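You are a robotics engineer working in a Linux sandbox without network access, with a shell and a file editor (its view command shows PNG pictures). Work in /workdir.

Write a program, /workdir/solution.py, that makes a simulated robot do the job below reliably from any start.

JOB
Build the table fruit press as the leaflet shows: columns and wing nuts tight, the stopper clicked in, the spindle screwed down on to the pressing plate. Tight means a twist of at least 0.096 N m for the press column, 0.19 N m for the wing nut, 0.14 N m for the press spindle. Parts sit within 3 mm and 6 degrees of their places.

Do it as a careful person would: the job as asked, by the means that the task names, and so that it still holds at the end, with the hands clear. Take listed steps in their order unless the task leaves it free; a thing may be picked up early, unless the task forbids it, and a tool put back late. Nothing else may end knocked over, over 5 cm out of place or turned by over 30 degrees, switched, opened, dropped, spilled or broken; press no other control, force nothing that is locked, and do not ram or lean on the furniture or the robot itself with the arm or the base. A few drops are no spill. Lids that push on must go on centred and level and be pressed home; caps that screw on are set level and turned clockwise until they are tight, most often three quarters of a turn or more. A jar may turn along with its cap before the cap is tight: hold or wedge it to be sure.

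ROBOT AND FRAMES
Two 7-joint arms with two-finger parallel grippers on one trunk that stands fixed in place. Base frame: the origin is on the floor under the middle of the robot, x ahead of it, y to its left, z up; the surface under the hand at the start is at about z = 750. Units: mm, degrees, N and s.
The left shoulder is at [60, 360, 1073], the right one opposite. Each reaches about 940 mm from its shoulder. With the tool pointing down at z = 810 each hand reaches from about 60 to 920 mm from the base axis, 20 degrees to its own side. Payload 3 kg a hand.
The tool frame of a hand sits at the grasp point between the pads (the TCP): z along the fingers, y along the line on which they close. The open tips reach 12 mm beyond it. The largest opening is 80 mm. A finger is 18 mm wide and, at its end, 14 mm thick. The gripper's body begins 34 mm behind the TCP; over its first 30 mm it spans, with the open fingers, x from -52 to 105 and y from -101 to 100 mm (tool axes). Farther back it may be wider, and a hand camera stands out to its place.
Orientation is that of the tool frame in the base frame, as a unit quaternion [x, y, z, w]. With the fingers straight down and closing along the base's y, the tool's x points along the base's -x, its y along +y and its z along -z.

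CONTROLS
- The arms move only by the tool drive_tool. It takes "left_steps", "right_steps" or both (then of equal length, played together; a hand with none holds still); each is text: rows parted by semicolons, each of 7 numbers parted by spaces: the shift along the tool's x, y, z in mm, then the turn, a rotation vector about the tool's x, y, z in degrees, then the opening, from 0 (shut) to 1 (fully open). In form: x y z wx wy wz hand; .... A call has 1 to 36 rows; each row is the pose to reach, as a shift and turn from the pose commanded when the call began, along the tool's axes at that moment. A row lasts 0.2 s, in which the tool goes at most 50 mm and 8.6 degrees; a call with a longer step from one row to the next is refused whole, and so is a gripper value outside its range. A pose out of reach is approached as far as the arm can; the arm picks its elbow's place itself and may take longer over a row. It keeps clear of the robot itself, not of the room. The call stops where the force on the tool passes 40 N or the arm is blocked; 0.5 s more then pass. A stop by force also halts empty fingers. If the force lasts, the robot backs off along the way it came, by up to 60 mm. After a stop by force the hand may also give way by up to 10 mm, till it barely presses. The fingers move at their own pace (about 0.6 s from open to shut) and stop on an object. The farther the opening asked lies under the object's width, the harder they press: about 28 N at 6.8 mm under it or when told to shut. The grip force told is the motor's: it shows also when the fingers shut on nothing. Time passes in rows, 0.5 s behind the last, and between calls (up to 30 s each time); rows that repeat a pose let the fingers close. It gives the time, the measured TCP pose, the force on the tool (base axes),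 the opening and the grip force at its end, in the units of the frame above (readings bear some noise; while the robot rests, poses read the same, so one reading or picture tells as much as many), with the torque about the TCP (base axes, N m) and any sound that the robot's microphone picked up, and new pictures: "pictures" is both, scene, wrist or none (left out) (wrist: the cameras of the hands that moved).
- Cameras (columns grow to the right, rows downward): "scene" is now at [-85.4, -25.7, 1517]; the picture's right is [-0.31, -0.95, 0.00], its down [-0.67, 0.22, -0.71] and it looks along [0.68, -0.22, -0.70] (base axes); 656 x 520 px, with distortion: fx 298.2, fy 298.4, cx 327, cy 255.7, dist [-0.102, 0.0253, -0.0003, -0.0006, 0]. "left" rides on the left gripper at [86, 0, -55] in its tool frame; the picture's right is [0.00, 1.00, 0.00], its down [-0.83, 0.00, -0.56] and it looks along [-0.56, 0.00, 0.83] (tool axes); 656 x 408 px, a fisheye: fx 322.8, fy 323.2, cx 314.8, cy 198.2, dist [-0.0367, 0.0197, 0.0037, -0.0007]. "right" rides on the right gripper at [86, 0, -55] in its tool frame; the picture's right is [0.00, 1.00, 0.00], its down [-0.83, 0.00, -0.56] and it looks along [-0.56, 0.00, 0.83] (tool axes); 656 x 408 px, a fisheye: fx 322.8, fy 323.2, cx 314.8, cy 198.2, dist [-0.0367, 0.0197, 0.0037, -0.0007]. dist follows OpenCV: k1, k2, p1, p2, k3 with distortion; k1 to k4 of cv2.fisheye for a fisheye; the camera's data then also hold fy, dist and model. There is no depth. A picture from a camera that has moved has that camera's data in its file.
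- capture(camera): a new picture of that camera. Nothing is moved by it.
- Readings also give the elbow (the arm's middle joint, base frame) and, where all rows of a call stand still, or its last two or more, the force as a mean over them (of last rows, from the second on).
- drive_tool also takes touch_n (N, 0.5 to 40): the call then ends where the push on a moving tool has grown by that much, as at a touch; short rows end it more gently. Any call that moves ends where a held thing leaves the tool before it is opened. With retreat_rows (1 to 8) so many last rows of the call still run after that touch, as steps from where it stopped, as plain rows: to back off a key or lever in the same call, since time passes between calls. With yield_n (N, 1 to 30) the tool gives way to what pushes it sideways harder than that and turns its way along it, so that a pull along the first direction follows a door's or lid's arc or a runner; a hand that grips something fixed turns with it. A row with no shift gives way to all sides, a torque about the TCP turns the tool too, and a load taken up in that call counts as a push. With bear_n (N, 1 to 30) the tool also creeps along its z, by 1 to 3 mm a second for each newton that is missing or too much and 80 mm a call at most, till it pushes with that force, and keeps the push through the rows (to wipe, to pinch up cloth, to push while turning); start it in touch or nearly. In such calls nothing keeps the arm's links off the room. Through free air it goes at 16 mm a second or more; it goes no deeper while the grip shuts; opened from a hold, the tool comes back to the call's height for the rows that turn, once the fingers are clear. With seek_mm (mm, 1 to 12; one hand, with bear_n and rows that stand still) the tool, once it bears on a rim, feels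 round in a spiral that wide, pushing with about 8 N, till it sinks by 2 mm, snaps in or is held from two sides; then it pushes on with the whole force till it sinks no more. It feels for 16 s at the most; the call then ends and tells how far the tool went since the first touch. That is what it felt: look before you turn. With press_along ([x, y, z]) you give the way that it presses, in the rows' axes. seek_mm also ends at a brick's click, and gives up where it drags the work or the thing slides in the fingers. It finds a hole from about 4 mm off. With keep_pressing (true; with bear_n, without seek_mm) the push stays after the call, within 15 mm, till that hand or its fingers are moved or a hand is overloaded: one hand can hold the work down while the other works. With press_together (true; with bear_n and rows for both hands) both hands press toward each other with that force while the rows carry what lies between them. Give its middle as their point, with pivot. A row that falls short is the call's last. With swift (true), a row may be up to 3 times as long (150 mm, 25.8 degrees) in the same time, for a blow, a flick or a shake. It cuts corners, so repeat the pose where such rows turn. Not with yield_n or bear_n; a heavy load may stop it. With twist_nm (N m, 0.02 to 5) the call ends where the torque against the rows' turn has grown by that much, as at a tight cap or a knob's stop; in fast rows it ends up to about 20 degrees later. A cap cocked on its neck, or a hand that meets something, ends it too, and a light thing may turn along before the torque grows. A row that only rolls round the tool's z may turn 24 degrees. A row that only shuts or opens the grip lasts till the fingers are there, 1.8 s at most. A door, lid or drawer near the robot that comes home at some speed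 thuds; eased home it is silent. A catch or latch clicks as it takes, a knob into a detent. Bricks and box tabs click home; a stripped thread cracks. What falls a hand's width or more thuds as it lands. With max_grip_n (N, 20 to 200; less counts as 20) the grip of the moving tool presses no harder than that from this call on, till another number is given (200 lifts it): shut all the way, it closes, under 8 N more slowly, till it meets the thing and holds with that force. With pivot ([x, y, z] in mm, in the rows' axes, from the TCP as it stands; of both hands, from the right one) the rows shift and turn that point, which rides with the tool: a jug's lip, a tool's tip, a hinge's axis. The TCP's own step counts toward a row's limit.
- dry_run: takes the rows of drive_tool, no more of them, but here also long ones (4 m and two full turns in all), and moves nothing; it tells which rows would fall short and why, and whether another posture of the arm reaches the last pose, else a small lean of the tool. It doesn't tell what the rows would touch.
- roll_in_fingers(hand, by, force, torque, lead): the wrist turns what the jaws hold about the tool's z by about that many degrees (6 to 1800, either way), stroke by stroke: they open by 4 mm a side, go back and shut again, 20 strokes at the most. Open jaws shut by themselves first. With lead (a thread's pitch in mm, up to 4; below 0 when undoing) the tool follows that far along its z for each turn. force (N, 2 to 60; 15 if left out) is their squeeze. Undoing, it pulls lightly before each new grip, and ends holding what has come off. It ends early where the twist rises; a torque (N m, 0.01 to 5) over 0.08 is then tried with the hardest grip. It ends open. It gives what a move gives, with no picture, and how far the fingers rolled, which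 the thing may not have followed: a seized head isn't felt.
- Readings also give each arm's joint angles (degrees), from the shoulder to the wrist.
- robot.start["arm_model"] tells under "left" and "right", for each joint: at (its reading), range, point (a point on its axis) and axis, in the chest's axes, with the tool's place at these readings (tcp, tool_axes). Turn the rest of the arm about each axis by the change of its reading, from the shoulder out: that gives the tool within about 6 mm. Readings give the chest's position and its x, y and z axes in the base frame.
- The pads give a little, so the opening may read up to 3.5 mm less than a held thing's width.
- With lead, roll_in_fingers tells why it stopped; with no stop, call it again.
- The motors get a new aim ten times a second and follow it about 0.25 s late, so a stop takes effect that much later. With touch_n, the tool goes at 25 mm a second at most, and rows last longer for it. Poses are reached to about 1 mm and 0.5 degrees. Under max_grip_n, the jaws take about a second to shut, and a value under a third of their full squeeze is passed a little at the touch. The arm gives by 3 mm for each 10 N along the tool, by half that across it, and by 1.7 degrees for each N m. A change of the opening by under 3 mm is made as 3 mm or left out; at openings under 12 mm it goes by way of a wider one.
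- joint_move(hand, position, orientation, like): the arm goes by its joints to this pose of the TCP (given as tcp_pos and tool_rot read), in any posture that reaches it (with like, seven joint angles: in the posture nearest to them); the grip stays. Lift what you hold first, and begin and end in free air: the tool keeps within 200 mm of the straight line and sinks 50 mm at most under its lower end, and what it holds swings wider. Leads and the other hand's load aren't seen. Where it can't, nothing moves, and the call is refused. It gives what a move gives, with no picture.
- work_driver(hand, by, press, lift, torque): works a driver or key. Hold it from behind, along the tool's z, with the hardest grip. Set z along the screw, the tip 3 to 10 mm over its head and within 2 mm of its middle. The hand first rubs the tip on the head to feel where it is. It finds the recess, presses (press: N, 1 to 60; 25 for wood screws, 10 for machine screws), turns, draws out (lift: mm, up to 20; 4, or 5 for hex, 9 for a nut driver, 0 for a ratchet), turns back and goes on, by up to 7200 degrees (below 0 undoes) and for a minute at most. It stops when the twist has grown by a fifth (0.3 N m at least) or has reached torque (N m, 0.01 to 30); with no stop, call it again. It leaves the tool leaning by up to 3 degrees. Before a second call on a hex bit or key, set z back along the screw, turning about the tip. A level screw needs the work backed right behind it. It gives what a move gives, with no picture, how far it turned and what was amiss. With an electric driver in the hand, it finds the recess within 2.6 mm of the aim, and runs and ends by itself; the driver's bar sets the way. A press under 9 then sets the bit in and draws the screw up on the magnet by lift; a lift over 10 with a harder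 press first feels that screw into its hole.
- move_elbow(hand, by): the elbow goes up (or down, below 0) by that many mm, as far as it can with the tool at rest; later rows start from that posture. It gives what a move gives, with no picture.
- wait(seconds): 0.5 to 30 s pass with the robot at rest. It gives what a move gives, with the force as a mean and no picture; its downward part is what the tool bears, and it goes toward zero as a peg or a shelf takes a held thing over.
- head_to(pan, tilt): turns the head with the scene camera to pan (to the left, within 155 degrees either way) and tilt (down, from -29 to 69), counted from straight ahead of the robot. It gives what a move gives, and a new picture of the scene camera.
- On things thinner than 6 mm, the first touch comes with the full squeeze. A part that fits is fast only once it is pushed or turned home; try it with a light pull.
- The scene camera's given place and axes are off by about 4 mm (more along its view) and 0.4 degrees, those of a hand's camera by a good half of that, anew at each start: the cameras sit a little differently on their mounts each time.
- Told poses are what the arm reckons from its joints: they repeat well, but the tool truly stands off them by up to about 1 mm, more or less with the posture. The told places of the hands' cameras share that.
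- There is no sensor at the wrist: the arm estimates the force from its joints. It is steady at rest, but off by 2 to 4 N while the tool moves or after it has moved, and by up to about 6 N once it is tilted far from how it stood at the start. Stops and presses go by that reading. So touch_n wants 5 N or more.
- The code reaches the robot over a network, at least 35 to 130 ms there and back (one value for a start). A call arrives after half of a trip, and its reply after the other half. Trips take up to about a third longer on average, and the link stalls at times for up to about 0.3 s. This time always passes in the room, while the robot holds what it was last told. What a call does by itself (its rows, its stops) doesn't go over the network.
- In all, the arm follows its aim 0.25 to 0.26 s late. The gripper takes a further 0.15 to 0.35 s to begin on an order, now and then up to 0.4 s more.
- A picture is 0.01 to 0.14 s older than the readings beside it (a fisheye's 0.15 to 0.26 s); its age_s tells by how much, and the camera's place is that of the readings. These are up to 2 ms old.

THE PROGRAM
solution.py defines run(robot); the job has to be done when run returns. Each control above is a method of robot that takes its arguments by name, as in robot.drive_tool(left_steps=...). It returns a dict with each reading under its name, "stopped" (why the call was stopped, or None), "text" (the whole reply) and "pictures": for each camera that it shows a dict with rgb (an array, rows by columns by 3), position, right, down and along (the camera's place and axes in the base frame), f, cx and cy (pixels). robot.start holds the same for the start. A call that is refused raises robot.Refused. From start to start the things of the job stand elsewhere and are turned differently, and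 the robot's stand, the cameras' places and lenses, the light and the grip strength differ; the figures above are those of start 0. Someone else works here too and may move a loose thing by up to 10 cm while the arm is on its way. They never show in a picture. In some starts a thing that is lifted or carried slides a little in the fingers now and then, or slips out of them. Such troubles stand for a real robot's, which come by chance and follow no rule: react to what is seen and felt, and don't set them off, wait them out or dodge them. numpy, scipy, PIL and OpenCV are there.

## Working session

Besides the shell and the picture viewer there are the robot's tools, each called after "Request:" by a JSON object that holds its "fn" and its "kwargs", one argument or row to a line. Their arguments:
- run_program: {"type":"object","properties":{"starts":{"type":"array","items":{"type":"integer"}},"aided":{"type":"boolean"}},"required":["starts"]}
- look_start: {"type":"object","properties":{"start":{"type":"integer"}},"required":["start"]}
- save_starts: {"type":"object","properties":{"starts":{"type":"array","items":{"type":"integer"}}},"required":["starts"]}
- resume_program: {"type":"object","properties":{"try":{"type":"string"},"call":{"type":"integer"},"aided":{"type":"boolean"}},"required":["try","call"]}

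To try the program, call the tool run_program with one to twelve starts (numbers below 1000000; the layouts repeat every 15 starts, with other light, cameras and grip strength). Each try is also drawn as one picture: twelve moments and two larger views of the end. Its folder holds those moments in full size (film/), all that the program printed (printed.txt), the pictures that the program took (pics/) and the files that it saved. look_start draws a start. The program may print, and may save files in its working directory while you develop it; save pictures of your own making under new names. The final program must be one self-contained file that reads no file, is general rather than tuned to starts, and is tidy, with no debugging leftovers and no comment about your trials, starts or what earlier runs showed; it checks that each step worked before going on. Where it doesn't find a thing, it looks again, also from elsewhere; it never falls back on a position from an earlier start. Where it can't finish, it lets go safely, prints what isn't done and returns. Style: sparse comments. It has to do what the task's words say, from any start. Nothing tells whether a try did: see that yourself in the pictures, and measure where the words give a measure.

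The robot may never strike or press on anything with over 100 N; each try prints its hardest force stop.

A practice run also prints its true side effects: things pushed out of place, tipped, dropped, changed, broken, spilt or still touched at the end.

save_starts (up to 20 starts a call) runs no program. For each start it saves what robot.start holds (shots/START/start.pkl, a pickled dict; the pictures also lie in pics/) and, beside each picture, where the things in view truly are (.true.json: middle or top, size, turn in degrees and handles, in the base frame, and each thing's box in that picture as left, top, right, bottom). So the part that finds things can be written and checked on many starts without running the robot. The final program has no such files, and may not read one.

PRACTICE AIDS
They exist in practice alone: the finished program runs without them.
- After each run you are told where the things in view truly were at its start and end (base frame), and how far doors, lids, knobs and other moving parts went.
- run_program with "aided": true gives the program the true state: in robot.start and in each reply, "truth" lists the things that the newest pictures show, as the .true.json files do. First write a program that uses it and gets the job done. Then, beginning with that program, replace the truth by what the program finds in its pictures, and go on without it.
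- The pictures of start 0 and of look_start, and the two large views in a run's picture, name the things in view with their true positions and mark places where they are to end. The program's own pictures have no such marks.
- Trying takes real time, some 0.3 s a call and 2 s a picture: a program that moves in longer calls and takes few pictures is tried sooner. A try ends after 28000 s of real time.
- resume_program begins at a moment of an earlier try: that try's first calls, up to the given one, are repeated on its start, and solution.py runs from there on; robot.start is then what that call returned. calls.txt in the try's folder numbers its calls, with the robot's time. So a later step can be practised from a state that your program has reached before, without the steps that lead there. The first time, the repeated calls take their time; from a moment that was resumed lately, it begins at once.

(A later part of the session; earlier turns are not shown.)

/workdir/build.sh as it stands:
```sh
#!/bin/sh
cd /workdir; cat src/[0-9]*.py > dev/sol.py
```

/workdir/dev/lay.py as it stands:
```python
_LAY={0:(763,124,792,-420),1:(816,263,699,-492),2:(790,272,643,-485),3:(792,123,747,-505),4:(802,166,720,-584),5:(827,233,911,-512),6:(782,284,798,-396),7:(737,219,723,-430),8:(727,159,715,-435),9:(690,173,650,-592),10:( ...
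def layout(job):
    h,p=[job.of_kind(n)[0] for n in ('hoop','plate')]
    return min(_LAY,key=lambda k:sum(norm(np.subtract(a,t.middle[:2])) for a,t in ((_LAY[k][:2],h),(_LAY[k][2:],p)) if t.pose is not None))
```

View /workdir/runs/040_start635/film.png

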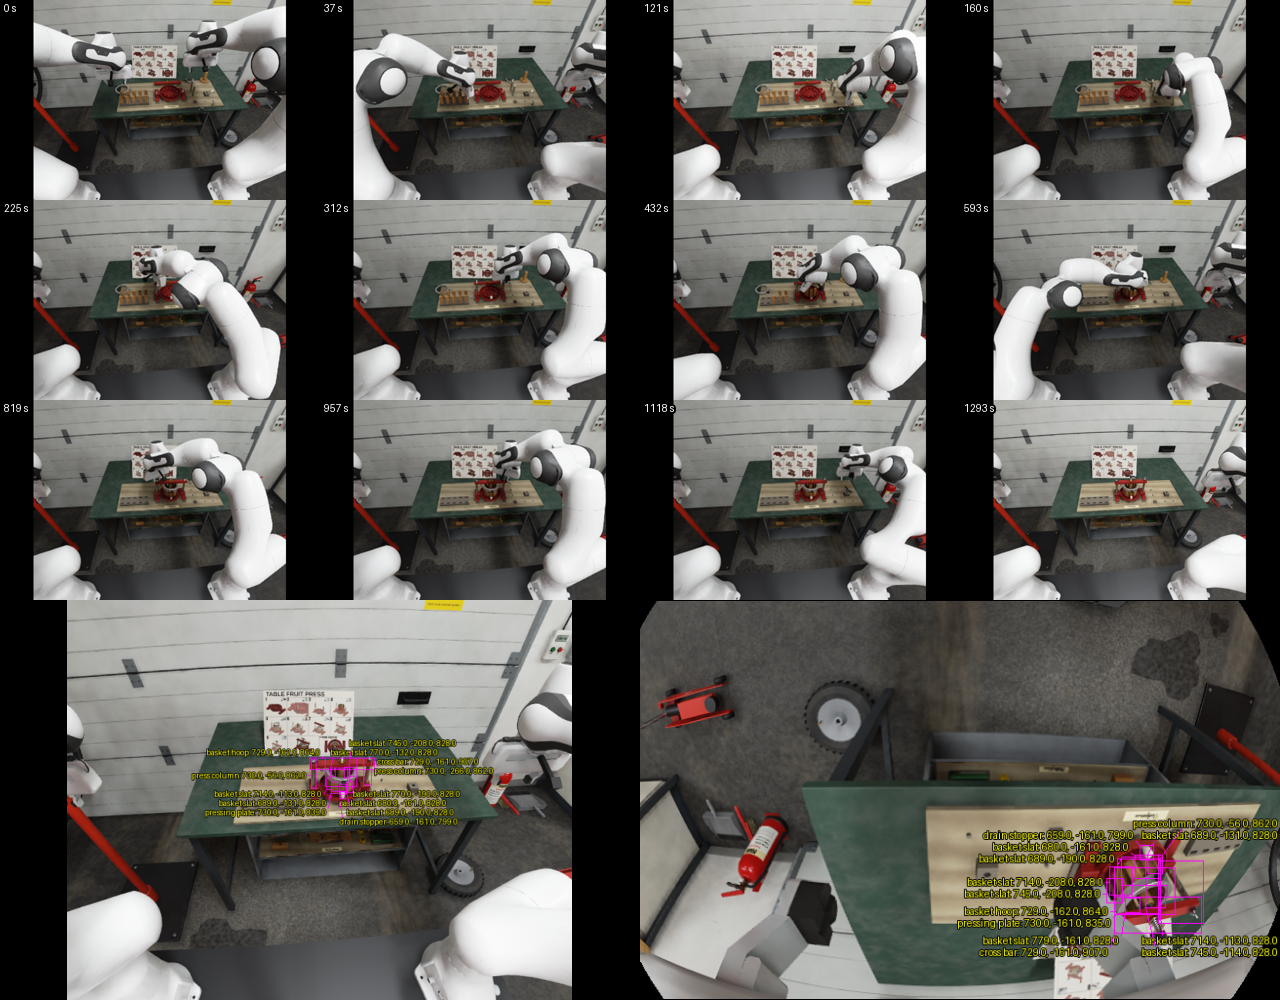

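View /workdir/runs/040_start638/film.png

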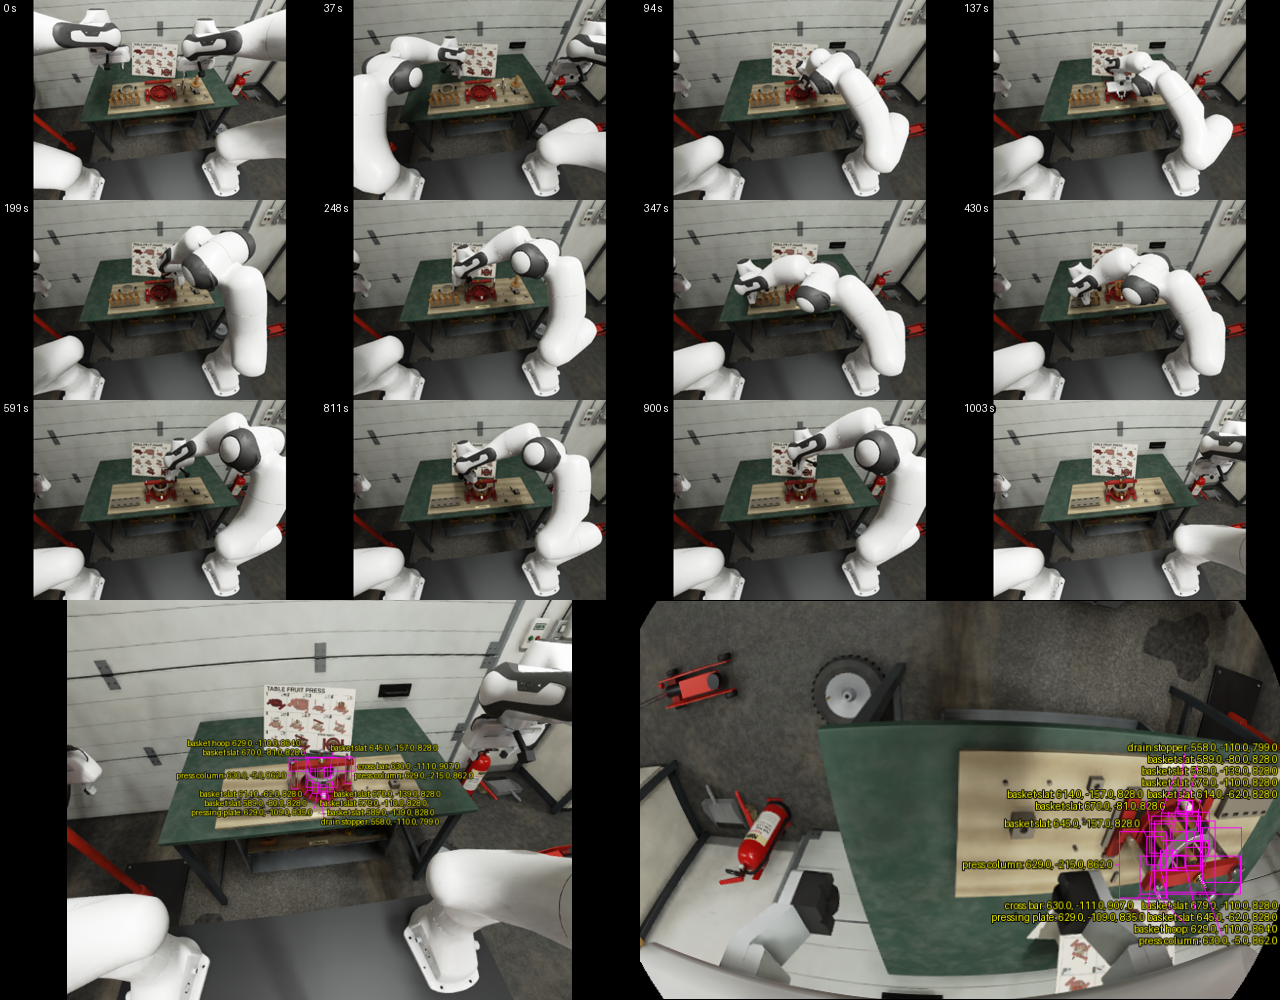

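```bash
cd /workdir && cat mk.sh && cat dev/lg.sh && ls dev | tr '\n' ' '
```

```text
#!/bin/sh
# usage: mk.sh [script]  -> solution.py with the dev wrapper
cd /workdir; sh build.sh; cat dev/sol.py dev/wrap.py dev/lay.py $1 > solution.py; python3 -c "import solution"; rm -f log.txt
#!/bin/sh
# lg.sh RUN from to  (call numbers)
awk -v a=${2:-0} -v b=${3:-99999} '$1>=a && $1<=b' runs/$1/log.txt | grep -v "\.capture\|every row is in reach\|stops so far" | sed 's/stopped in row \([0-9]*\) ([a-z]* hand): the /STOP\1 /; s/force on the tool changed by as much as was asked.*/touch/; s/torque grew by the amount asked.*/twist/; s/  */ /g; s/\[ /[/g; s/\. / /g; s/\.\]/]/g; s/-0 /0 /g' | cut -c1-${W:-170}
```

```bash
cd /workdir && cat dev/wrap.py | head -70; cat dev/lay.py | head -20; sh mk.sh
```

```text
# ======================= development wrapper (not part of the final program)
import sys as _sys, resource as _rs, pickle as _pk, time as _tm, traceback as _tb
np.set_printoptions(suppress=True, precision=1, linewidth=200)
_LOG = open('log.txt', 'w', buffering=1); _EV = []; _S = dict(n=0, t=0, t0=_tm.time(), truth=None)
_NAMES = {id(v): k for k, v in list(globals().items()) if isinstance(v, Shape)}
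def log(*a): _LOG.write('%4d %6.1f ' % (_S['n'], _S['t']) + ' '.join(str(x) for x in a) + '\n')
_print = print
def print(*a):
    log('PRINT', *a); _print(int(_S['t']), *a); e = _sys.exc_info()[1]
    if e and not isinstance(e, (Trouble, _Cap)): log(_tb.format_exc())
class _Cap(BaseException): pass
class _Proxy:
    def __init__(s, r): s.r, s.start, s.Refused = r, r.start, r.Refused
    def __getattr__(s, name):
        def call(**kw):
            if _S['t'] > CAP: raise _Cap()
            who = [f.name for f in _tb.extract_stack()[:-1] if f.name not in ('drive', 'move', 'shift', 'w', '<module>')][-2:]
            try: r = getattr(s.r, name)(**kw)
            except s.Refused as e: _S['n'] += 1; log('  REFUSED', name, who, e, str(kw)[:600]); raise
            _S['n'] += 1; _S['t'] = r.get('time', _S['t'])
            side = 'left' if 'left_steps' in kw or 'left' in (kw.get('hand'), kw.get('camera')) else 'right'
            if name == 'capture': _S['truth'] = r.get('truth'); log('  .capture', side)
            elif name == 'dry_run': log('  .dry', side, r['text'][:230])
            else:
                q = frame(r[side + '_tcp_pos'], Rotation.from_quat(r[side + '_tool_rot']).as_matrix()); a = _S['job'].arms[side == 'left']
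                sp = a.split(q); rows = kw.get(side + '_steps', '').count(';') + 1
                log('  .%s %s/%s n%d' % (side[0], *who, rows), sp[:3], 'L%.0f Y%.0f' % (norm(sp[3:6]), sp[6]), 'g%.1f' % r[side + '_finger_gap'], 'F', np.array(r[side + '_ft_force']).round(), 'T%.2f' % r[side + '_ft_torque'][2],
                    'q', [int(x) for x in r[side + '_joint angles']], (r['stopped'] or '')[:110], r.get('heard') or '', r.get('fingers rolled') or '')
                more = [l for l in r['text'].split('\n') if not l.startswith(('time', 'left', 'right', 'chest', 'head', 'stopped', 'heard', 'stops so far'))]
                if more and not r['stopped']: log('  TEXT', ' / '.join(more)[:200])
            return r
        return call
def _pp(p): return 'None' if p is None else '%s t%.1f y%.0f' % (p[:3, 3], tilt(p), bearing(p[:3, 0]))
def _true(shape, pose):
    nm = _NAMES[id(shape)].lower(); c = carry(pose, shape.middle)
    ts = [t for t in _S['truth'] or [] if nm in t['name'] and norm(t['centre'] - c) < 150]
    if not ts: return ''
    t = min(ts, key=lambda t: norm(t['centre'] - c)); return '| est-true %s tilt %s' % (c - t['centre'], t['tilt'])
def _ev(tag, shape, views, things, p0, p1, score):
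    _EV.append(dict(tag=tag, n=_S['n'], shape=_NAMES[id(shape)], views=[(getattr(v, 'n', 0), getattr(v, 'side', 'scene'), v.pose, v.gap) for v in views],
                    things=[(_NAMES[id(t.shape)], t.pose) for t in things], p0=p0, p1=p1, score=score, told=[v.told for v in views], warp=_S['job'].left.warp))
    log('EV%d' % (len(_EV) - 1), tag, _NAMES[id(shape)], '%.2f' % score, _pp(p1), '' if p0 is None or p1 is None else 'd%s r%s' % ((p1 - p0)[:3, 3], rotvec(p1[:3, :3] @ p0[:3, :3].T)), '' if p1 is None else _true(shape, p1))
def _caller(): return [f.name for f in _tb.extract_stack() if f.name != 'w'][-2]
_view, _slid, _locate, _fit, _agree, _still, _insp = Arm.view, slid, locate, fit, agreement, View.still_shows, Job.inspect
def w(s): v = _view(s); v.n, v.side = _S['n'], s.side; return v
Arm.view = w
def w(shape, pose, pads, view, things, sinks, price): r = _slid(shape, pose, pads, view, things, sinks, price); _ev('see_load', shape, [view], things, pose, r, price); return r
slid = w
def w(s, t, o): r = _still(s, t, o); log('still', r); return r
View.still_shows = w
def w(s, part, views):
    p0 = part.pose; _S['ag'] = []; r = _insp(s, part, views); _ev('inspect', part.shape, views, s.things(part), p0, part.pose, max(_S['ag'], default=0)); return r
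Job.inspect = w
def w(kind, views, things, *a): r = _locate(kind, views, things, *a); _ev(_caller(), kind.shape, views, things, None, r[1], r[0]); return r
locate = w
def w(shape, pose, views, things, *a, **k):
    r = _fit(shape, pose, views, things, *a, **k); c = _caller()
    if c not in ('inspect', 'settle', '<listcomp>'): _ev('fit:' + c, shape, views, things, pose, r, 0)
    return r
fit = w
def w(*a):
    r = _agree(*a); c = _caller()
    if c == 'measure_base': log('agreement %.2f' % r)
    _S.setdefault('ag', []).append(r)
    return r
agreement = w
def _trace(name):
    f = getattr(Job, name)
_LAY={0:(763,124,792,-420),1:(816,263,699,-492),2:(790,272,643,-485),3:(792,123,747,-505),4:(802,166,720,-584),5:(827,233,911,-512),6:(782,284,798,-396),7:(737,219,723,-430),8:(727,159,715,-435),9:(690,173,650,-592),10:(756,310,777,-326),11:(825,237,723,-419),12:(752,245,793,-280),13:(838,385,658,-410),14:(829,198,809,-532)}
def layout(job):
    h,p=[job.of_kind(n)[0] for n in ('hoop','plate')]
    return min(_LAY,key=lambda k:sum(norm(np.subtract(a,t.middle[:2])) for a,t in ((_LAY[k][:2],h),(_LAY[k][2:],p)) if t.pose is not None))
```

Request:
{"fn": "run_program", "kwargs": {
  "starts": [631,635,637,638,639,640,641,642],
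  "aided": true
}}

```text
start 631: the program ran to its end; ended at 1054 s after 710 calls; force stops 0; side effects: none; picture: runs/041_start631/film.png
truly, at the start (base frame, mm): basket slat middle [552.0, 312.0, 808.0], turned 0.0 degrees; basket slat middle [552.0, 266.0, 808.0], turned 0.0 degrees; basket slat middle [552.0, 220.0, 808.0], turned 0.0 degrees; basket slat middle [552.0, 174.0, 808.0], turned 0.0 degrees; basket slat middle [552.0, 128.0, 808.0], turned 0.0 degrees; basket slat middle [608.0, 312.0, 808.0], turned 0.0 degrees; basket slat middle [608.0, 266.0, 808.0], turned 0.0 degrees; basket slat middle [608.0, 220.0, 808.0], turned 0.0 degrees; basket slat middle [608.0, 174.0, 808.0], turned 0.0 degrees; basket slat middle [608.0, 128.0, 808.0], turned 0.0 degrees; basket hoop middle [816.0, 263.0, 771.0], turned -120.0 degrees; pressing plate middle [699.0, -492.0, 807.0], turned 157.0 degrees; cross bar middle [780.0, -60.0, 783.0], turned -90.0 degrees; drain stopper middle [802.0, -231.0, 770.0], turned -19.0 degrees; press column middle [615.0, -250.0, 825.0], turned -90.0 degrees; press column middle [680.0, -250.0, 825.0], turned -90.0 degrees
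truly, at the end (base frame, mm): basket slat middle [681.0, -60.0, 828.0], turned 0.0 degrees; basket slat middle [590.0, -89.0, 828.0], turned 36.0 degrees; basket slat middle [615.0, -107.0, 828.0], turned -108.0 degrees; basket slat middle [615.0, -12.0, 828.0], turned 108.0 degrees; basket slat middle [671.0, -31.0, 828.0], turned 36.0 degrees; basket slat middle [580.0, -60.0, 828.0], turned 0.0 degrees; basket slat middle [671.0, -89.0, 828.0], turned -36.0 degrees; basket slat middle [590.0, -31.0, 828.0], turned 144.0 degrees; basket slat middle [646.0, -13.0, 828.0], turned 72.0 degrees; basket slat middle [646.0, -108.0, 828.0], turned -73.0 degrees; basket hoop middle [630.0, -60.0, 864.0], turned -90.0 degrees; pressing plate middle [631.0, -61.0, 835.0], turned 148.0 degrees; cross bar middle [632.0, -61.0, 907.0], turned -90.0 degrees; drain stopper middle [560.0, -60.0, 799.0], turned 166.0 degrees; press column middle [630.0, -165.0, 862.0], turned -75.0 degrees; press column middle [631.0, 45.0, 862.0], turned -75.0 degrees
1054 The press is built.

start 635: the program ran to its end; ended at 1700 s after 1002 calls; force stops 0; side effects: none; picture: runs/041_start635/film.png
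truly, at the start (base frame, mm): basket slat middle [652.0, 212.0, 808.0], turned 0.0 degrees; basket slat middle [652.0, 166.0, 808.0], turned 0.0 degrees; basket slat middle [652.0, 120.0, 808.0], turned 0.0 degrees; basket slat middle [652.0, 74.0, 808.0], turned 0.0 degrees; basket slat middle [652.0, 28.0, 808.0], turned 0.0 degrees; basket slat middle [708.0, 212.0, 808.0], turned 0.0 degrees; basket slat middle [708.0, 166.0, 808.0], turned 0.0 degrees; basket slat middle [708.0, 120.0, 808.0], turned 0.0 degrees; basket slat middle [708.0, 74.0, 808.0], turned 0.0 degrees; basket slat middle [708.0, 28.0, 808.0], turned 0.0 degrees; basket hoop middle [827.0, 233.0, 771.0], turned 142.0 degrees; pressing plate middle [911.0, -512.0, 811.0], turned -164.0 degrees; cross bar middle [880.0, -160.0, 783.0], turned -90.0 degrees; drain stopper middle [751.0, -529.0, 770.0], turned -110.0 degrees; press column middle [715.0, -350.0, 825.0], turned -90.0 degrees; press column middle [780.0, -350.0, 825.0], turned -90.0 degrees
truly, at the end (base frame, mm): basket slat middle [689.0, -190.0, 828.0], turned 37.0 degrees; basket slat middle [745.0, -208.0, 828.0], turned 108.0 degrees; basket slat middle [689.0, -131.0, 828.0], turned -35.0 degrees; basket slat middle [770.0, -131.0, 828.0], turned 36.0 degrees; basket slat middle [770.0, -190.0, 828.0], turned -36.0 degrees; basket slat middle [680.0, -161.0, 828.0], turned 0.0 degrees; basket slat middle [745.0, -113.0, 828.0], turned -108.0 degrees; basket slat middle [714.0, -113.0, 828.0], turned -72.0 degrees; basket slat middle [779.0, -160.0, 828.0], turned 0.0 degrees; basket slat middle [714.0, -209.0, 828.0], turned 73.0 degrees; basket hoop middle [729.0, -160.0, 864.0], turned 90.0 degrees; pressing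 plate middle [729.0, -162.0, 835.0], turned 96.0 degrees; cross bar middle [729.0, -160.0, 907.0], turned -90.0 degrees; drain stopper middle [658.0, -161.0, 799.0], turned 136.0 degrees; press column middle [729.0, -56.0, 862.0], turned -60.0 degrees; press column middle [730.0, -266.0, 862.0], turned -75.0 degrees
441 slat: it left the fingers
469 slat: the slat can not be moved
480 slat: the slat can not be moved
509 slat: the slat can not be moved
761 slat: it is not to be found
1010 slat: it is no longer where it was
1389 plate: it left the fingers
1653 nut: it left the fingers
1700 time cap

start 637: the program ran to its end; ended at 1074 s after 726 calls; force stops 0; side effects: none; picture: runs/041_start637/film.png
truly, at the start (base frame, mm): basket slat middle [552.0, 312.0, 808.0], turned 0.0 degrees; basket slat middle [552.0, 266.0, 808.0], turned 0.0 degrees; basket slat middle [552.0, 220.0, 808.0], turned 0.0 degrees; basket slat middle [552.0, 174.0, 808.0], turned 0.0 degrees; basket slat middle [552.0, 128.0, 808.0], turned 0.0 degrees; basket slat middle [608.0, 312.0, 808.0], turned 0.0 degrees; basket slat middle [608.0, 266.0, 808.0], turned 0.0 degrees; basket slat middle [608.0, 220.0, 808.0], turned 0.0 degrees; basket slat middle [608.0, 174.0, 808.0], turned 0.0 degrees; basket slat middle [608.0, 128.0, 808.0], turned 0.0 degrees; basket hoop middle [737.0, 219.0, 771.0], turned -44.0 degrees; pressing plate middle [723.0, -430.0, 811.0], turned -177.0 degrees; cross bar middle [780.0, -60.0, 783.0], turned -90.0 degrees; drain stopper middle [722.0, -283.0, 770.0], turned -7.0 degrees; press column middle [615.0, -250.0, 825.0], turned -90.0 degrees; press column middle [680.0, -250.0, 825.0], turned -90.0 degrees
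truly, at the end (base frame, mm): basket slat middle [680.0, -60.0, 828.0], turned 0.0 degrees; basket slat middle [670.0, -90.0, 828.0], turned -36.0 degrees; basket slat middle [670.0, -31.0, 828.0], turned 36.0 degrees; basket slat middle [614.0, -13.0, 828.0], turned 108.0 degrees; basket slat middle [645.0, -108.0, 828.0], turned 108.0 degrees; basket slat middle [580.0, -60.0, 828.0], turned 0.0 degrees; basket slat middle [589.0, -89.0, 828.0], turned 36.0 degrees; basket slat middle [589.0, -31.0, 828.0], turned 144.0 degrees; basket slat middle [614.0, -108.0, 828.0], turned -108.0 degrees; basket slat middle [645.0, -13.0, 828.0], turned -108.0 degrees; basket hoop middle [630.0, -61.0, 864.0], turned 90.0 degrees; pressing plate middle [630.0, -59.0, 835.0], turned -152.0 degrees; cross bar middle [631.0, -61.0, 907.0], turned -90.0 degrees; drain stopper middle [559.0, -60.0, 799.0], turned 162.0 degrees; press column middle [629.0, -165.0, 862.0], turned -75.0 degrees; press column middle [630.0, 45.0, 862.0], turned -70.0 degrees
1073 The press is built.

start 638: the program ran to its end; ended at 1003 s after 701 calls; force stops 0; side effects: none; picture: runs/041_start638/film.png
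truly, at the start (base frame, mm): basket slat middle [552.0, 262.0, 808.0], turned 0.0 degrees; basket slat middle [552.0, 216.0, 808.0], turned 0.0 degrees; basket slat middle [552.0, 170.0, 808.0], turned 0.0 degrees; basket slat middle [552.0, 124.0, 808.0], turned 0.0 degrees; basket slat middle [552.0, 78.0, 808.0], turned 0.0 degrees; basket slat middle [608.0, 262.0, 808.0], turned 0.0 degrees; basket slat middle [608.0, 216.0, 808.0], turned 0.0 degrees; basket slat middle [608.0, 170.0, 808.0], turned 0.0 degrees; basket slat middle [608.0, 124.0, 808.0], turned 0.0 degrees; basket slat middle [608.0, 78.0, 808.0], turned 0.0 degrees; basket hoop middle [727.0, 159.0, 771.0], turned -173.0 degrees; pressing plate middle [715.0, -435.0, 811.0], turned -90.0 degrees; cross bar middle [780.0, -110.0, 783.0], turned -90.0 degrees; drain stopper middle [722.0, -273.0, 770.0], turned 26.0 degrees; press column middle [615.0, -300.0, 825.0], turned -90.0 degrees; press column middle [680.0, -300.0, 825.0], turned -90.0 degrees
truly, at the end (base frame, mm): basket slat middle [679.0, -110.0, 828.0], turned 0.0 degrees; basket slat middle [670.0, -140.0, 828.0], turned -36.0 degrees; basket slat middle [645.0, -63.0, 828.0], turned 72.0 degrees; basket slat middle [670.0, -81.0, 828.0], turned 36.0 degrees; basket slat middle [645.0, -158.0, 828.0], turned -72.0 degrees; basket slat middle [579.0, -110.0, 828.0], turned -1.0 degrees; basket slat middle [589.0, -140.0, 828.0], turned 36.0 degrees; basket slat middle [589.0, -81.0, 828.0], turned 144.0 degrees; basket slat middle [614.0, -158.0, 828.0], turned 72.0 degrees; basket slat middle [614.0, -63.0, 828.0], turned 108.0 degrees; basket hoop middle [630.0, -111.0, 864.0], turned -90.0 degrees; pressing plate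 middle [628.0, -109.0, 835.0], turned -68.0 degrees; cross bar middle [630.0, -111.0, 907.0], turned -90.0 degrees; drain stopper middle [558.0, -110.0, 799.0], turned -15.0 degrees; press column middle [629.0, -215.0, 862.0], turned -66.0 degrees; press column middle [630.0, -5.0, 862.0], turned -75.0 degrees
1003 The press is built.

start 639: the program ran to its end; ended at 1106 s after 761 calls; force stops 1, the hardest at 40 N; side effects: none; picture: runs/041_start639/film.png
truly, at the start (base frame, mm): basket slat middle [552.0, 212.0, 808.0], turned 0.0 degrees; basket slat middle [552.0, 166.0, 808.0], turned 0.0 degrees; basket slat middle [552.0, 120.0, 808.0], turned 0.0 degrees; basket slat middle [552.0, 74.0, 808.0], turned 0.0 degrees; basket slat middle [552.0, 28.0, 808.0], turned 0.0 degrees; basket slat middle [608.0, 212.0, 808.0], turned 0.0 degrees; basket slat middle [608.0, 166.0, 808.0], turned 0.0 degrees; basket slat middle [608.0, 120.0, 808.0], turned 0.0 degrees; basket slat middle [608.0, 74.0, 808.0], turned 0.0 degrees; basket slat middle [608.0, 28.0, 808.0], turned 0.0 degrees; basket hoop middle [690.0, 173.0, 771.0], turned 1.0 degrees; pressing plate middle [650.0, -592.0, 807.0], turned 13.0 degrees; cross bar middle [780.0, -160.0, 783.0], turned -90.0 degrees; drain stopper middle [510.0, -454.0, 770.0], turned -146.0 degrees; press column middle [615.0, -350.0, 825.0], turned -90.0 degrees; press column middle [680.0, -350.0, 825.0], turned -90.0 degrees
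truly, at the end (base frame, mm): basket slat middle [591.0, -190.0, 828.0], turned 36.0 degrees; basket slat middle [591.0, -131.0, 828.0], turned -36.0 degrees; basket slat middle [615.0, -209.0, 828.0], turned 72.0 degrees; basket slat middle [646.0, -209.0, 828.0], turned 108.0 degrees; basket slat middle [646.0, -114.0, 828.0], turned -108.0 degrees; basket slat middle [581.0, -161.0, 828.0], turned 0.0 degrees; basket slat middle [681.0, -161.0, 828.0], turned 0.0 degrees; basket slat middle [671.0, -132.0, 828.0], turned 36.0 degrees; basket slat middle [671.0, -190.0, 828.0], turned -36.0 degrees; basket slat middle [615.0, -113.0, 828.0], turned 108.0 degrees; basket hoop middle [631.0, -161.0, 864.0], turned -90.0 degrees; pressing plate middle [631.0, -161.0, 835.0], turned 7.0 degrees; cross bar middle [631.0, -160.0, 907.0], turned -90.0 degrees; drain stopper middle [560.0, -161.0, 799.0], turned 159.0 degrees; press column middle [631.0, -56.0, 862.0], turned -56.0 degrees; press column middle [631.0, -266.0, 862.0], turned -75.0 degrees
419 slat: it left the fingers
640 bar: it left the fingers
960 spindle: it left the fingers
1106 The press is built.

start 640: the program ran to its end; ended at 1133 s after 739 calls; force stops 1, the hardest at 40 N; side effects: none; picture: runs/041_start640/film.png
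truly, at the start (base frame, mm): basket slat middle [552.0, 312.0, 808.0], turned 0.0 degrees; basket slat middle [552.0, 266.0, 808.0], turned 0.0 degrees; basket slat middle [552.0, 220.0, 808.0], turned 0.0 degrees; basket slat middle [552.0, 174.0, 808.0], turned 0.0 degrees; basket slat middle [552.0, 128.0, 808.0], turned 0.0 degrees; basket slat middle [608.0, 312.0, 808.0], turned 0.0 degrees; basket slat middle [608.0, 266.0, 808.0], turned 0.0 degrees; basket slat middle [608.0, 220.0, 808.0], turned 0.0 degrees; basket slat middle [608.0, 174.0, 808.0], turned 0.0 degrees; basket slat middle [608.0, 128.0, 808.0], turned 0.0 degrees; basket hoop middle [756.0, 310.0, 771.0], turned 47.0 degrees; pressing plate middle [777.0, -326.0, 811.0], turned 8.0 degrees; cross bar middle [780.0, -60.0, 783.0], turned -90.0 degrees; drain stopper middle [473.0, -429.0, 758.0], turned -162.0 degrees; press column middle [615.0, -250.0, 825.0], turned -90.0 degrees; press column middle [680.0, -250.0, 825.0], turned -90.0 degrees
truly, at the end (base frame, mm): basket slat middle [680.0, -61.0, 828.0], turned 0.0 degrees; basket slat middle [671.0, -90.0, 828.0], turned -36.0 degrees; basket slat middle [646.0, -13.0, 828.0], turned 72.0 degrees; basket slat middle [615.0, -13.0, 828.0], turned 108.0 degrees; basket slat middle [671.0, -31.0, 828.0], turned 36.0 degrees; basket slat middle [580.0, -61.0, 828.0], turned 0.0 degrees; basket slat middle [590.0, -90.0, 828.0], turned 36.0 degrees; basket slat middle [590.0, -31.0, 828.0], turned 144.0 degrees; basket slat middle [615.0, -108.0, 828.0], turned -108.0 degrees; basket slat middle [646.0, -108.0, 828.0], turned -72.0 degrees; basket hoop middle [631.0, -61.0, 864.0], turned 90.0 degrees; pressing plate middle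 [631.0, -61.0, 835.0], turned 19.0 degrees; cross bar middle [630.0, -61.0, 907.0], turned -90.0 degrees; drain stopper middle [559.0, -61.0, 799.0], turned 83.0 degrees; press column middle [631.0, -166.0, 862.0], turned -73.0 degrees; press column middle [630.0, 44.0, 862.0], turned -74.0 degrees
1133 The press is built.

start 641: the program ran to its end; ended at 1131 s after 738 calls; force stops 1, the hardest at 40 N; side effects: none; picture: runs/041_start641/film.png
truly, at the start (base frame, mm): basket slat middle [552.0, 262.0, 808.0], turned 0.0 degrees; basket slat middle [552.0, 216.0, 808.0], turned 0.0 degrees; basket slat middle [552.0, 170.0, 808.0], turned 0.0 degrees; basket slat middle [552.0, 124.0, 808.0], turned 0.0 degrees; basket slat middle [552.0, 78.0, 808.0], turned 0.0 degrees; basket slat middle [608.0, 262.0, 808.0], turned 0.0 degrees; basket slat middle [608.0, 216.0, 808.0], turned 0.0 degrees; basket slat middle [608.0, 170.0, 808.0], turned 0.0 degrees; basket slat middle [608.0, 124.0, 808.0], turned 0.0 degrees; basket slat middle [608.0, 78.0, 808.0], turned 0.0 degrees; basket hoop middle [825.0, 237.0, 771.0], turned -124.0 degrees; pressing plate middle [723.0, -419.0, 811.0], turned -151.0 degrees; cross bar middle [780.0, -110.0, 783.0], turned -90.0 degrees; drain stopper middle [587.0, -544.0, 758.0], turned -58.0 degrees; press column middle [615.0, -300.0, 825.0], turned -90.0 degrees; press column middle [680.0, -300.0, 825.0], turned -90.0 degrees
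truly, at the end (base frame, mm): basket slat middle [588.0, -139.0, 828.0], turned 35.0 degrees; basket slat middle [589.0, -80.0, 828.0], turned 144.0 degrees; basket slat middle [669.0, -80.0, 828.0], turned 36.0 degrees; basket slat middle [644.0, -62.0, 828.0], turned -108.0 degrees; basket slat middle [613.0, -62.0, 828.0], turned -72.0 degrees; basket slat middle [579.0, -110.0, 828.0], turned 0.0 degrees; basket slat middle [678.0, -110.0, 828.0], turned 0.0 degrees; basket slat middle [669.0, -139.0, 828.0], turned -36.0 degrees; basket slat middle [644.0, -157.0, 828.0], turned -72.0 degrees; basket slat middle [613.0, -157.0, 828.0], turned 72.0 degrees; basket hoop middle [630.0, -110.0, 864.0], turned -90.0 degrees; pressing plate middle [629.0, -109.0, 835.0], turned -129.0 degrees; cross bar middle [628.0, -109.0, 907.0], turned -90.0 degrees; drain stopper middle [558.0, -110.0, 799.0], turned 22.0 degrees; press column middle [629.0, -215.0, 862.0], turned -75.0 degrees; press column middle [629.0, -5.0, 862.0], turned -75.0 degrees
1131 The press is built.

start 642: the program ran to its end; ended at 1009 s after 663 calls; force stops 0; side effects: none; picture: runs/041_start642/film.png
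truly, at the start (base frame, mm): basket slat middle [552.0, 312.0, 808.0], turned 0.0 degrees; basket slat middle [552.0, 266.0, 808.0], turned 0.0 degrees; basket slat middle [552.0, 220.0, 808.0], turned 0.0 degrees; basket slat middle [552.0, 174.0, 808.0], turned 0.0 degrees; basket slat middle [552.0, 128.0, 808.0], turned 0.0 degrees; basket slat middle [608.0, 312.0, 808.0], turned 0.0 degrees; basket slat middle [608.0, 266.0, 808.0], turned 0.0 degrees; basket slat middle [608.0, 220.0, 808.0], turned 0.0 degrees; basket slat middle [608.0, 174.0, 808.0], turned 0.0 degrees; basket slat middle [608.0, 128.0, 808.0], turned 0.0 degrees; basket hoop middle [752.0, 245.0, 771.0], turned 78.0 degrees; pressing plate middle [793.0, -280.0, 811.0], turned -74.0 degrees; cross bar middle [780.0, -60.0, 783.0], turned -90.0 degrees; drain stopper middle [825.0, -50.0, 767.0], turned 14.0 degrees; press column middle [615.0, -250.0, 825.0], turned -90.0 degrees; press column middle [680.0, -250.0, 825.0], turned -90.0 degrees
truly, at the end (base frame, mm): basket slat middle [679.0, -60.0, 828.0], turned 0.0 degrees; basket slat middle [669.0, -89.0, 828.0], turned -36.0 degrees; basket slat middle [644.0, -13.0, 828.0], turned 72.0 degrees; basket slat middle [613.0, -108.0, 828.0], turned -108.0 degrees; basket slat middle [669.0, -30.0, 828.0], turned 36.0 degrees; basket slat middle [579.0, -60.0, 828.0], turned 0.0 degrees; basket slat middle [588.0, -89.0, 828.0], turned 36.0 degrees; basket slat middle [589.0, -31.0, 828.0], turned 144.0 degrees; basket slat middle [613.0, -12.0, 828.0], turned -72.0 degrees; basket slat middle [644.0, -107.0, 828.0], turned -72.0 degrees; basket hoop middle [629.0, -60.0, 864.0], turned 90.0 degrees; pressing plate middle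 [629.0, -60.0, 835.0], turned -69.0 degrees; cross bar middle [628.0, -61.0, 907.0], turned -90.0 degrees; drain stopper middle [558.0, -60.0, 799.0], turned 133.0 degrees; press column middle [629.0, -165.0, 862.0], turned -75.0 degrees; press column middle [629.0, 45.0, 862.0], turned -75.0 degrees
1009 The press is built.
```

```bash
cd /workdir && cp runs/040_start612/solution.py solution.py && cmp solution.py dev/sol.py && for s in 639 640 641; do echo == $s; grep -n "stopped" runs/041_start$s/log.txt | grep -v "changed by as much\|torque grew\|left the tool" | cut -c1-260; done; echo; grep -h "click_in" runs/041_*/log.txt | grep "bear" | cut -c1-200
```

```text
== 639
124:  86  111.1   .r click_in/bear n4 [ 561.2 -159.5  830.3] L0 Y60 g10.1 F [ 0. -0.  4.] T0.13 q [18, 22, 3, 129, -2, 28, -36] stopped in row 3 (right hand): the force on the tool passed its limit at 40 N (the readings are from after the snap 
== 640
103:  74  111.4   .l lower_round/feel n6 [ 461.9 -412.9  770.2] L36 Y-73 g29.8 F [-2. -1.  1.] T0.01 q [-99, -84, 144, 47, 37, 22, -18] stopped in row 6 (left hand): the force on the tool passed its limit at 40 N (the readings are from after the   
== 641
207: 140  235.2   .r click_in/bear n4 [ 559.9 -110.1  830.3] L0 Y15 g0.0 F [ 1. -1.  0.] T0.09 q [51, 27, -24, 124, 20, 32, -2] stopped in row 3 (right hand): the force on the tool passed its limit at 40 N (the readings are from after the snap 
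875: 520  725.8   .r seek/bear n4 [628.4  -4.5 932.9] L0 Y0 g16.0 F [0. 0. 2.] T0.03 q [12, 31, 22, 97, -14, 53, 40] stopped in row 4 (right hand): it sank and bears again, or is held from two sides; the commanded pose is now t  

 124  161.6   .r click_in/bear n4 [560.4 -58.7 831.4] L0 Y210 g0.0 F [-1. -1. 14.] T0.16 q [38, 27, -7, 119, 6, 32, -183]   
 125  163.1   .r click_in/bear n4 [561.2 -58.1 831.3] L0 Y210 g0.0 F [-3. -2. 22.] T0.04 q [38, 27, -7, 119, 6, 33, -183]   
 126  164.5   .r click_in/bear n4 [560.5 -58.4 830.2] L0 Y210 g0.0 F [-6. -4. 29.] T0.13 q [38, 27, -7, 119, 6, 32, -183]  snap 
 145  248.4   .r click_in/bear n4 [ 660.1 -160.6  831.7] L0 Y75 g0.0 F [-2. -1. 14.] T0.07 q [28, 34, -10, 108, 9, 37, -62]   
 146  249.8   .r click_in/bear n4 [ 660.9 -160.5  831.5] L0 Y75 g0.0 F [-4. -1. 23.] T0.06 q [28, 34, -10, 108, 9, 37, -62]   
 147  251.2   .r click_in/bear n4 [ 660.3 -160.5  830.6] L0 Y75 g0.0 F [-10.  -5.  29.] T0.13 q [28, 34, -10, 108, 9, 37, -62]  snap 
 131  193.6   .r click_in/bear n4 [558.7 -57.9 831.9] L0 Y75 g0.0 F [-3. -3. 14.] T0.05 q [22, 27, 8, 120, -6, 32, -39]   
 132  194.9   .r click_in/bear n4 [559.7 -57.6 831.4] L0 Y75 g0.0 F [-4. -3. 22.] T0.05 q [22, 27, 8, 119, -6, 32, -39]   
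 133  196.3   .r click_in/bear n4 [559.1 -57.8 831. ] L0 Y75 g0.0 F [-8. -6. 29.] T0.08 q [22, 27, 8, 119, -7, 32, -39]  snap 
 120  154.2   .r click_in/bear n4 [ 559.6 -108.4  831. ] L0 Y15 g0.0 F [-3. -5. 14.] T0.02 q [50, 26, -22, 124, 19, 32, -1]   
 121  155.6   .r click_in/bear n4 [ 560.3 -108.2  830.7] L0 Y15 g0.0 F [-4. -7. 22.] T0.08 q [50, 26, -22, 124, 19, 32, -1]   
 122  156.9   .r click_in/bear n4 [ 559.4 -109.1  829.7] L0 Y15 g0.0 F [-10.  -9.  29.] T0.03 q [50, 26, -22, 124, 19, 32, -1]  snap 
  84  108.6   .r click_in/bear n4 [ 560.4 -160.6  831.3] L0 Y60 g0.0 F [-3. -3. 14.] T0.08 q [18, 21, 2, 129, -2, 28, -36]   
  85  110.0   .r click_in/bear n4 [ 560.9 -160.5  831.1] L0 Y60 g0.0 F [-5. -3. 21.] T0.07 q [18, 22, 2, 129, -2, 28, -36]   
  86  111.1   .r click_in/bear n4 [ 561.2 -159.5  830.3] L0 Y60 g10.1 F [ 0. -0.  4.] T0.13 q [18, 22, 3, 129, -2, 28, -36] stopped in row 3 (right hand): the force on the tool passed its limit at 40 
 138  232.7   .r click_in/bear n4 [ 559.1 -109.2  831.3] L0 Y15 g0.0 F [-2.  1. 14.] T0.11 q [52, 26, -24, 124, 20, 32, -2]   
 139  234.1   .r click_in/bear n4 [ 559.5 -109.   831.1] L0 Y15 g0.0 F [-5.  0. 21.] T0.09 q [52, 26, -24, 124, 20, 32, -2]   
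 140  235.2   .r click_in/bear n4 [ 559.9 -110.1  830.3] L0 Y15 g0.0 F [ 1. -1.  0.] T0.09 q [51, 27, -24, 124, 20, 32, -2] stopped in row 3 (right hand): the force on the tool passed its limit at 40 
```

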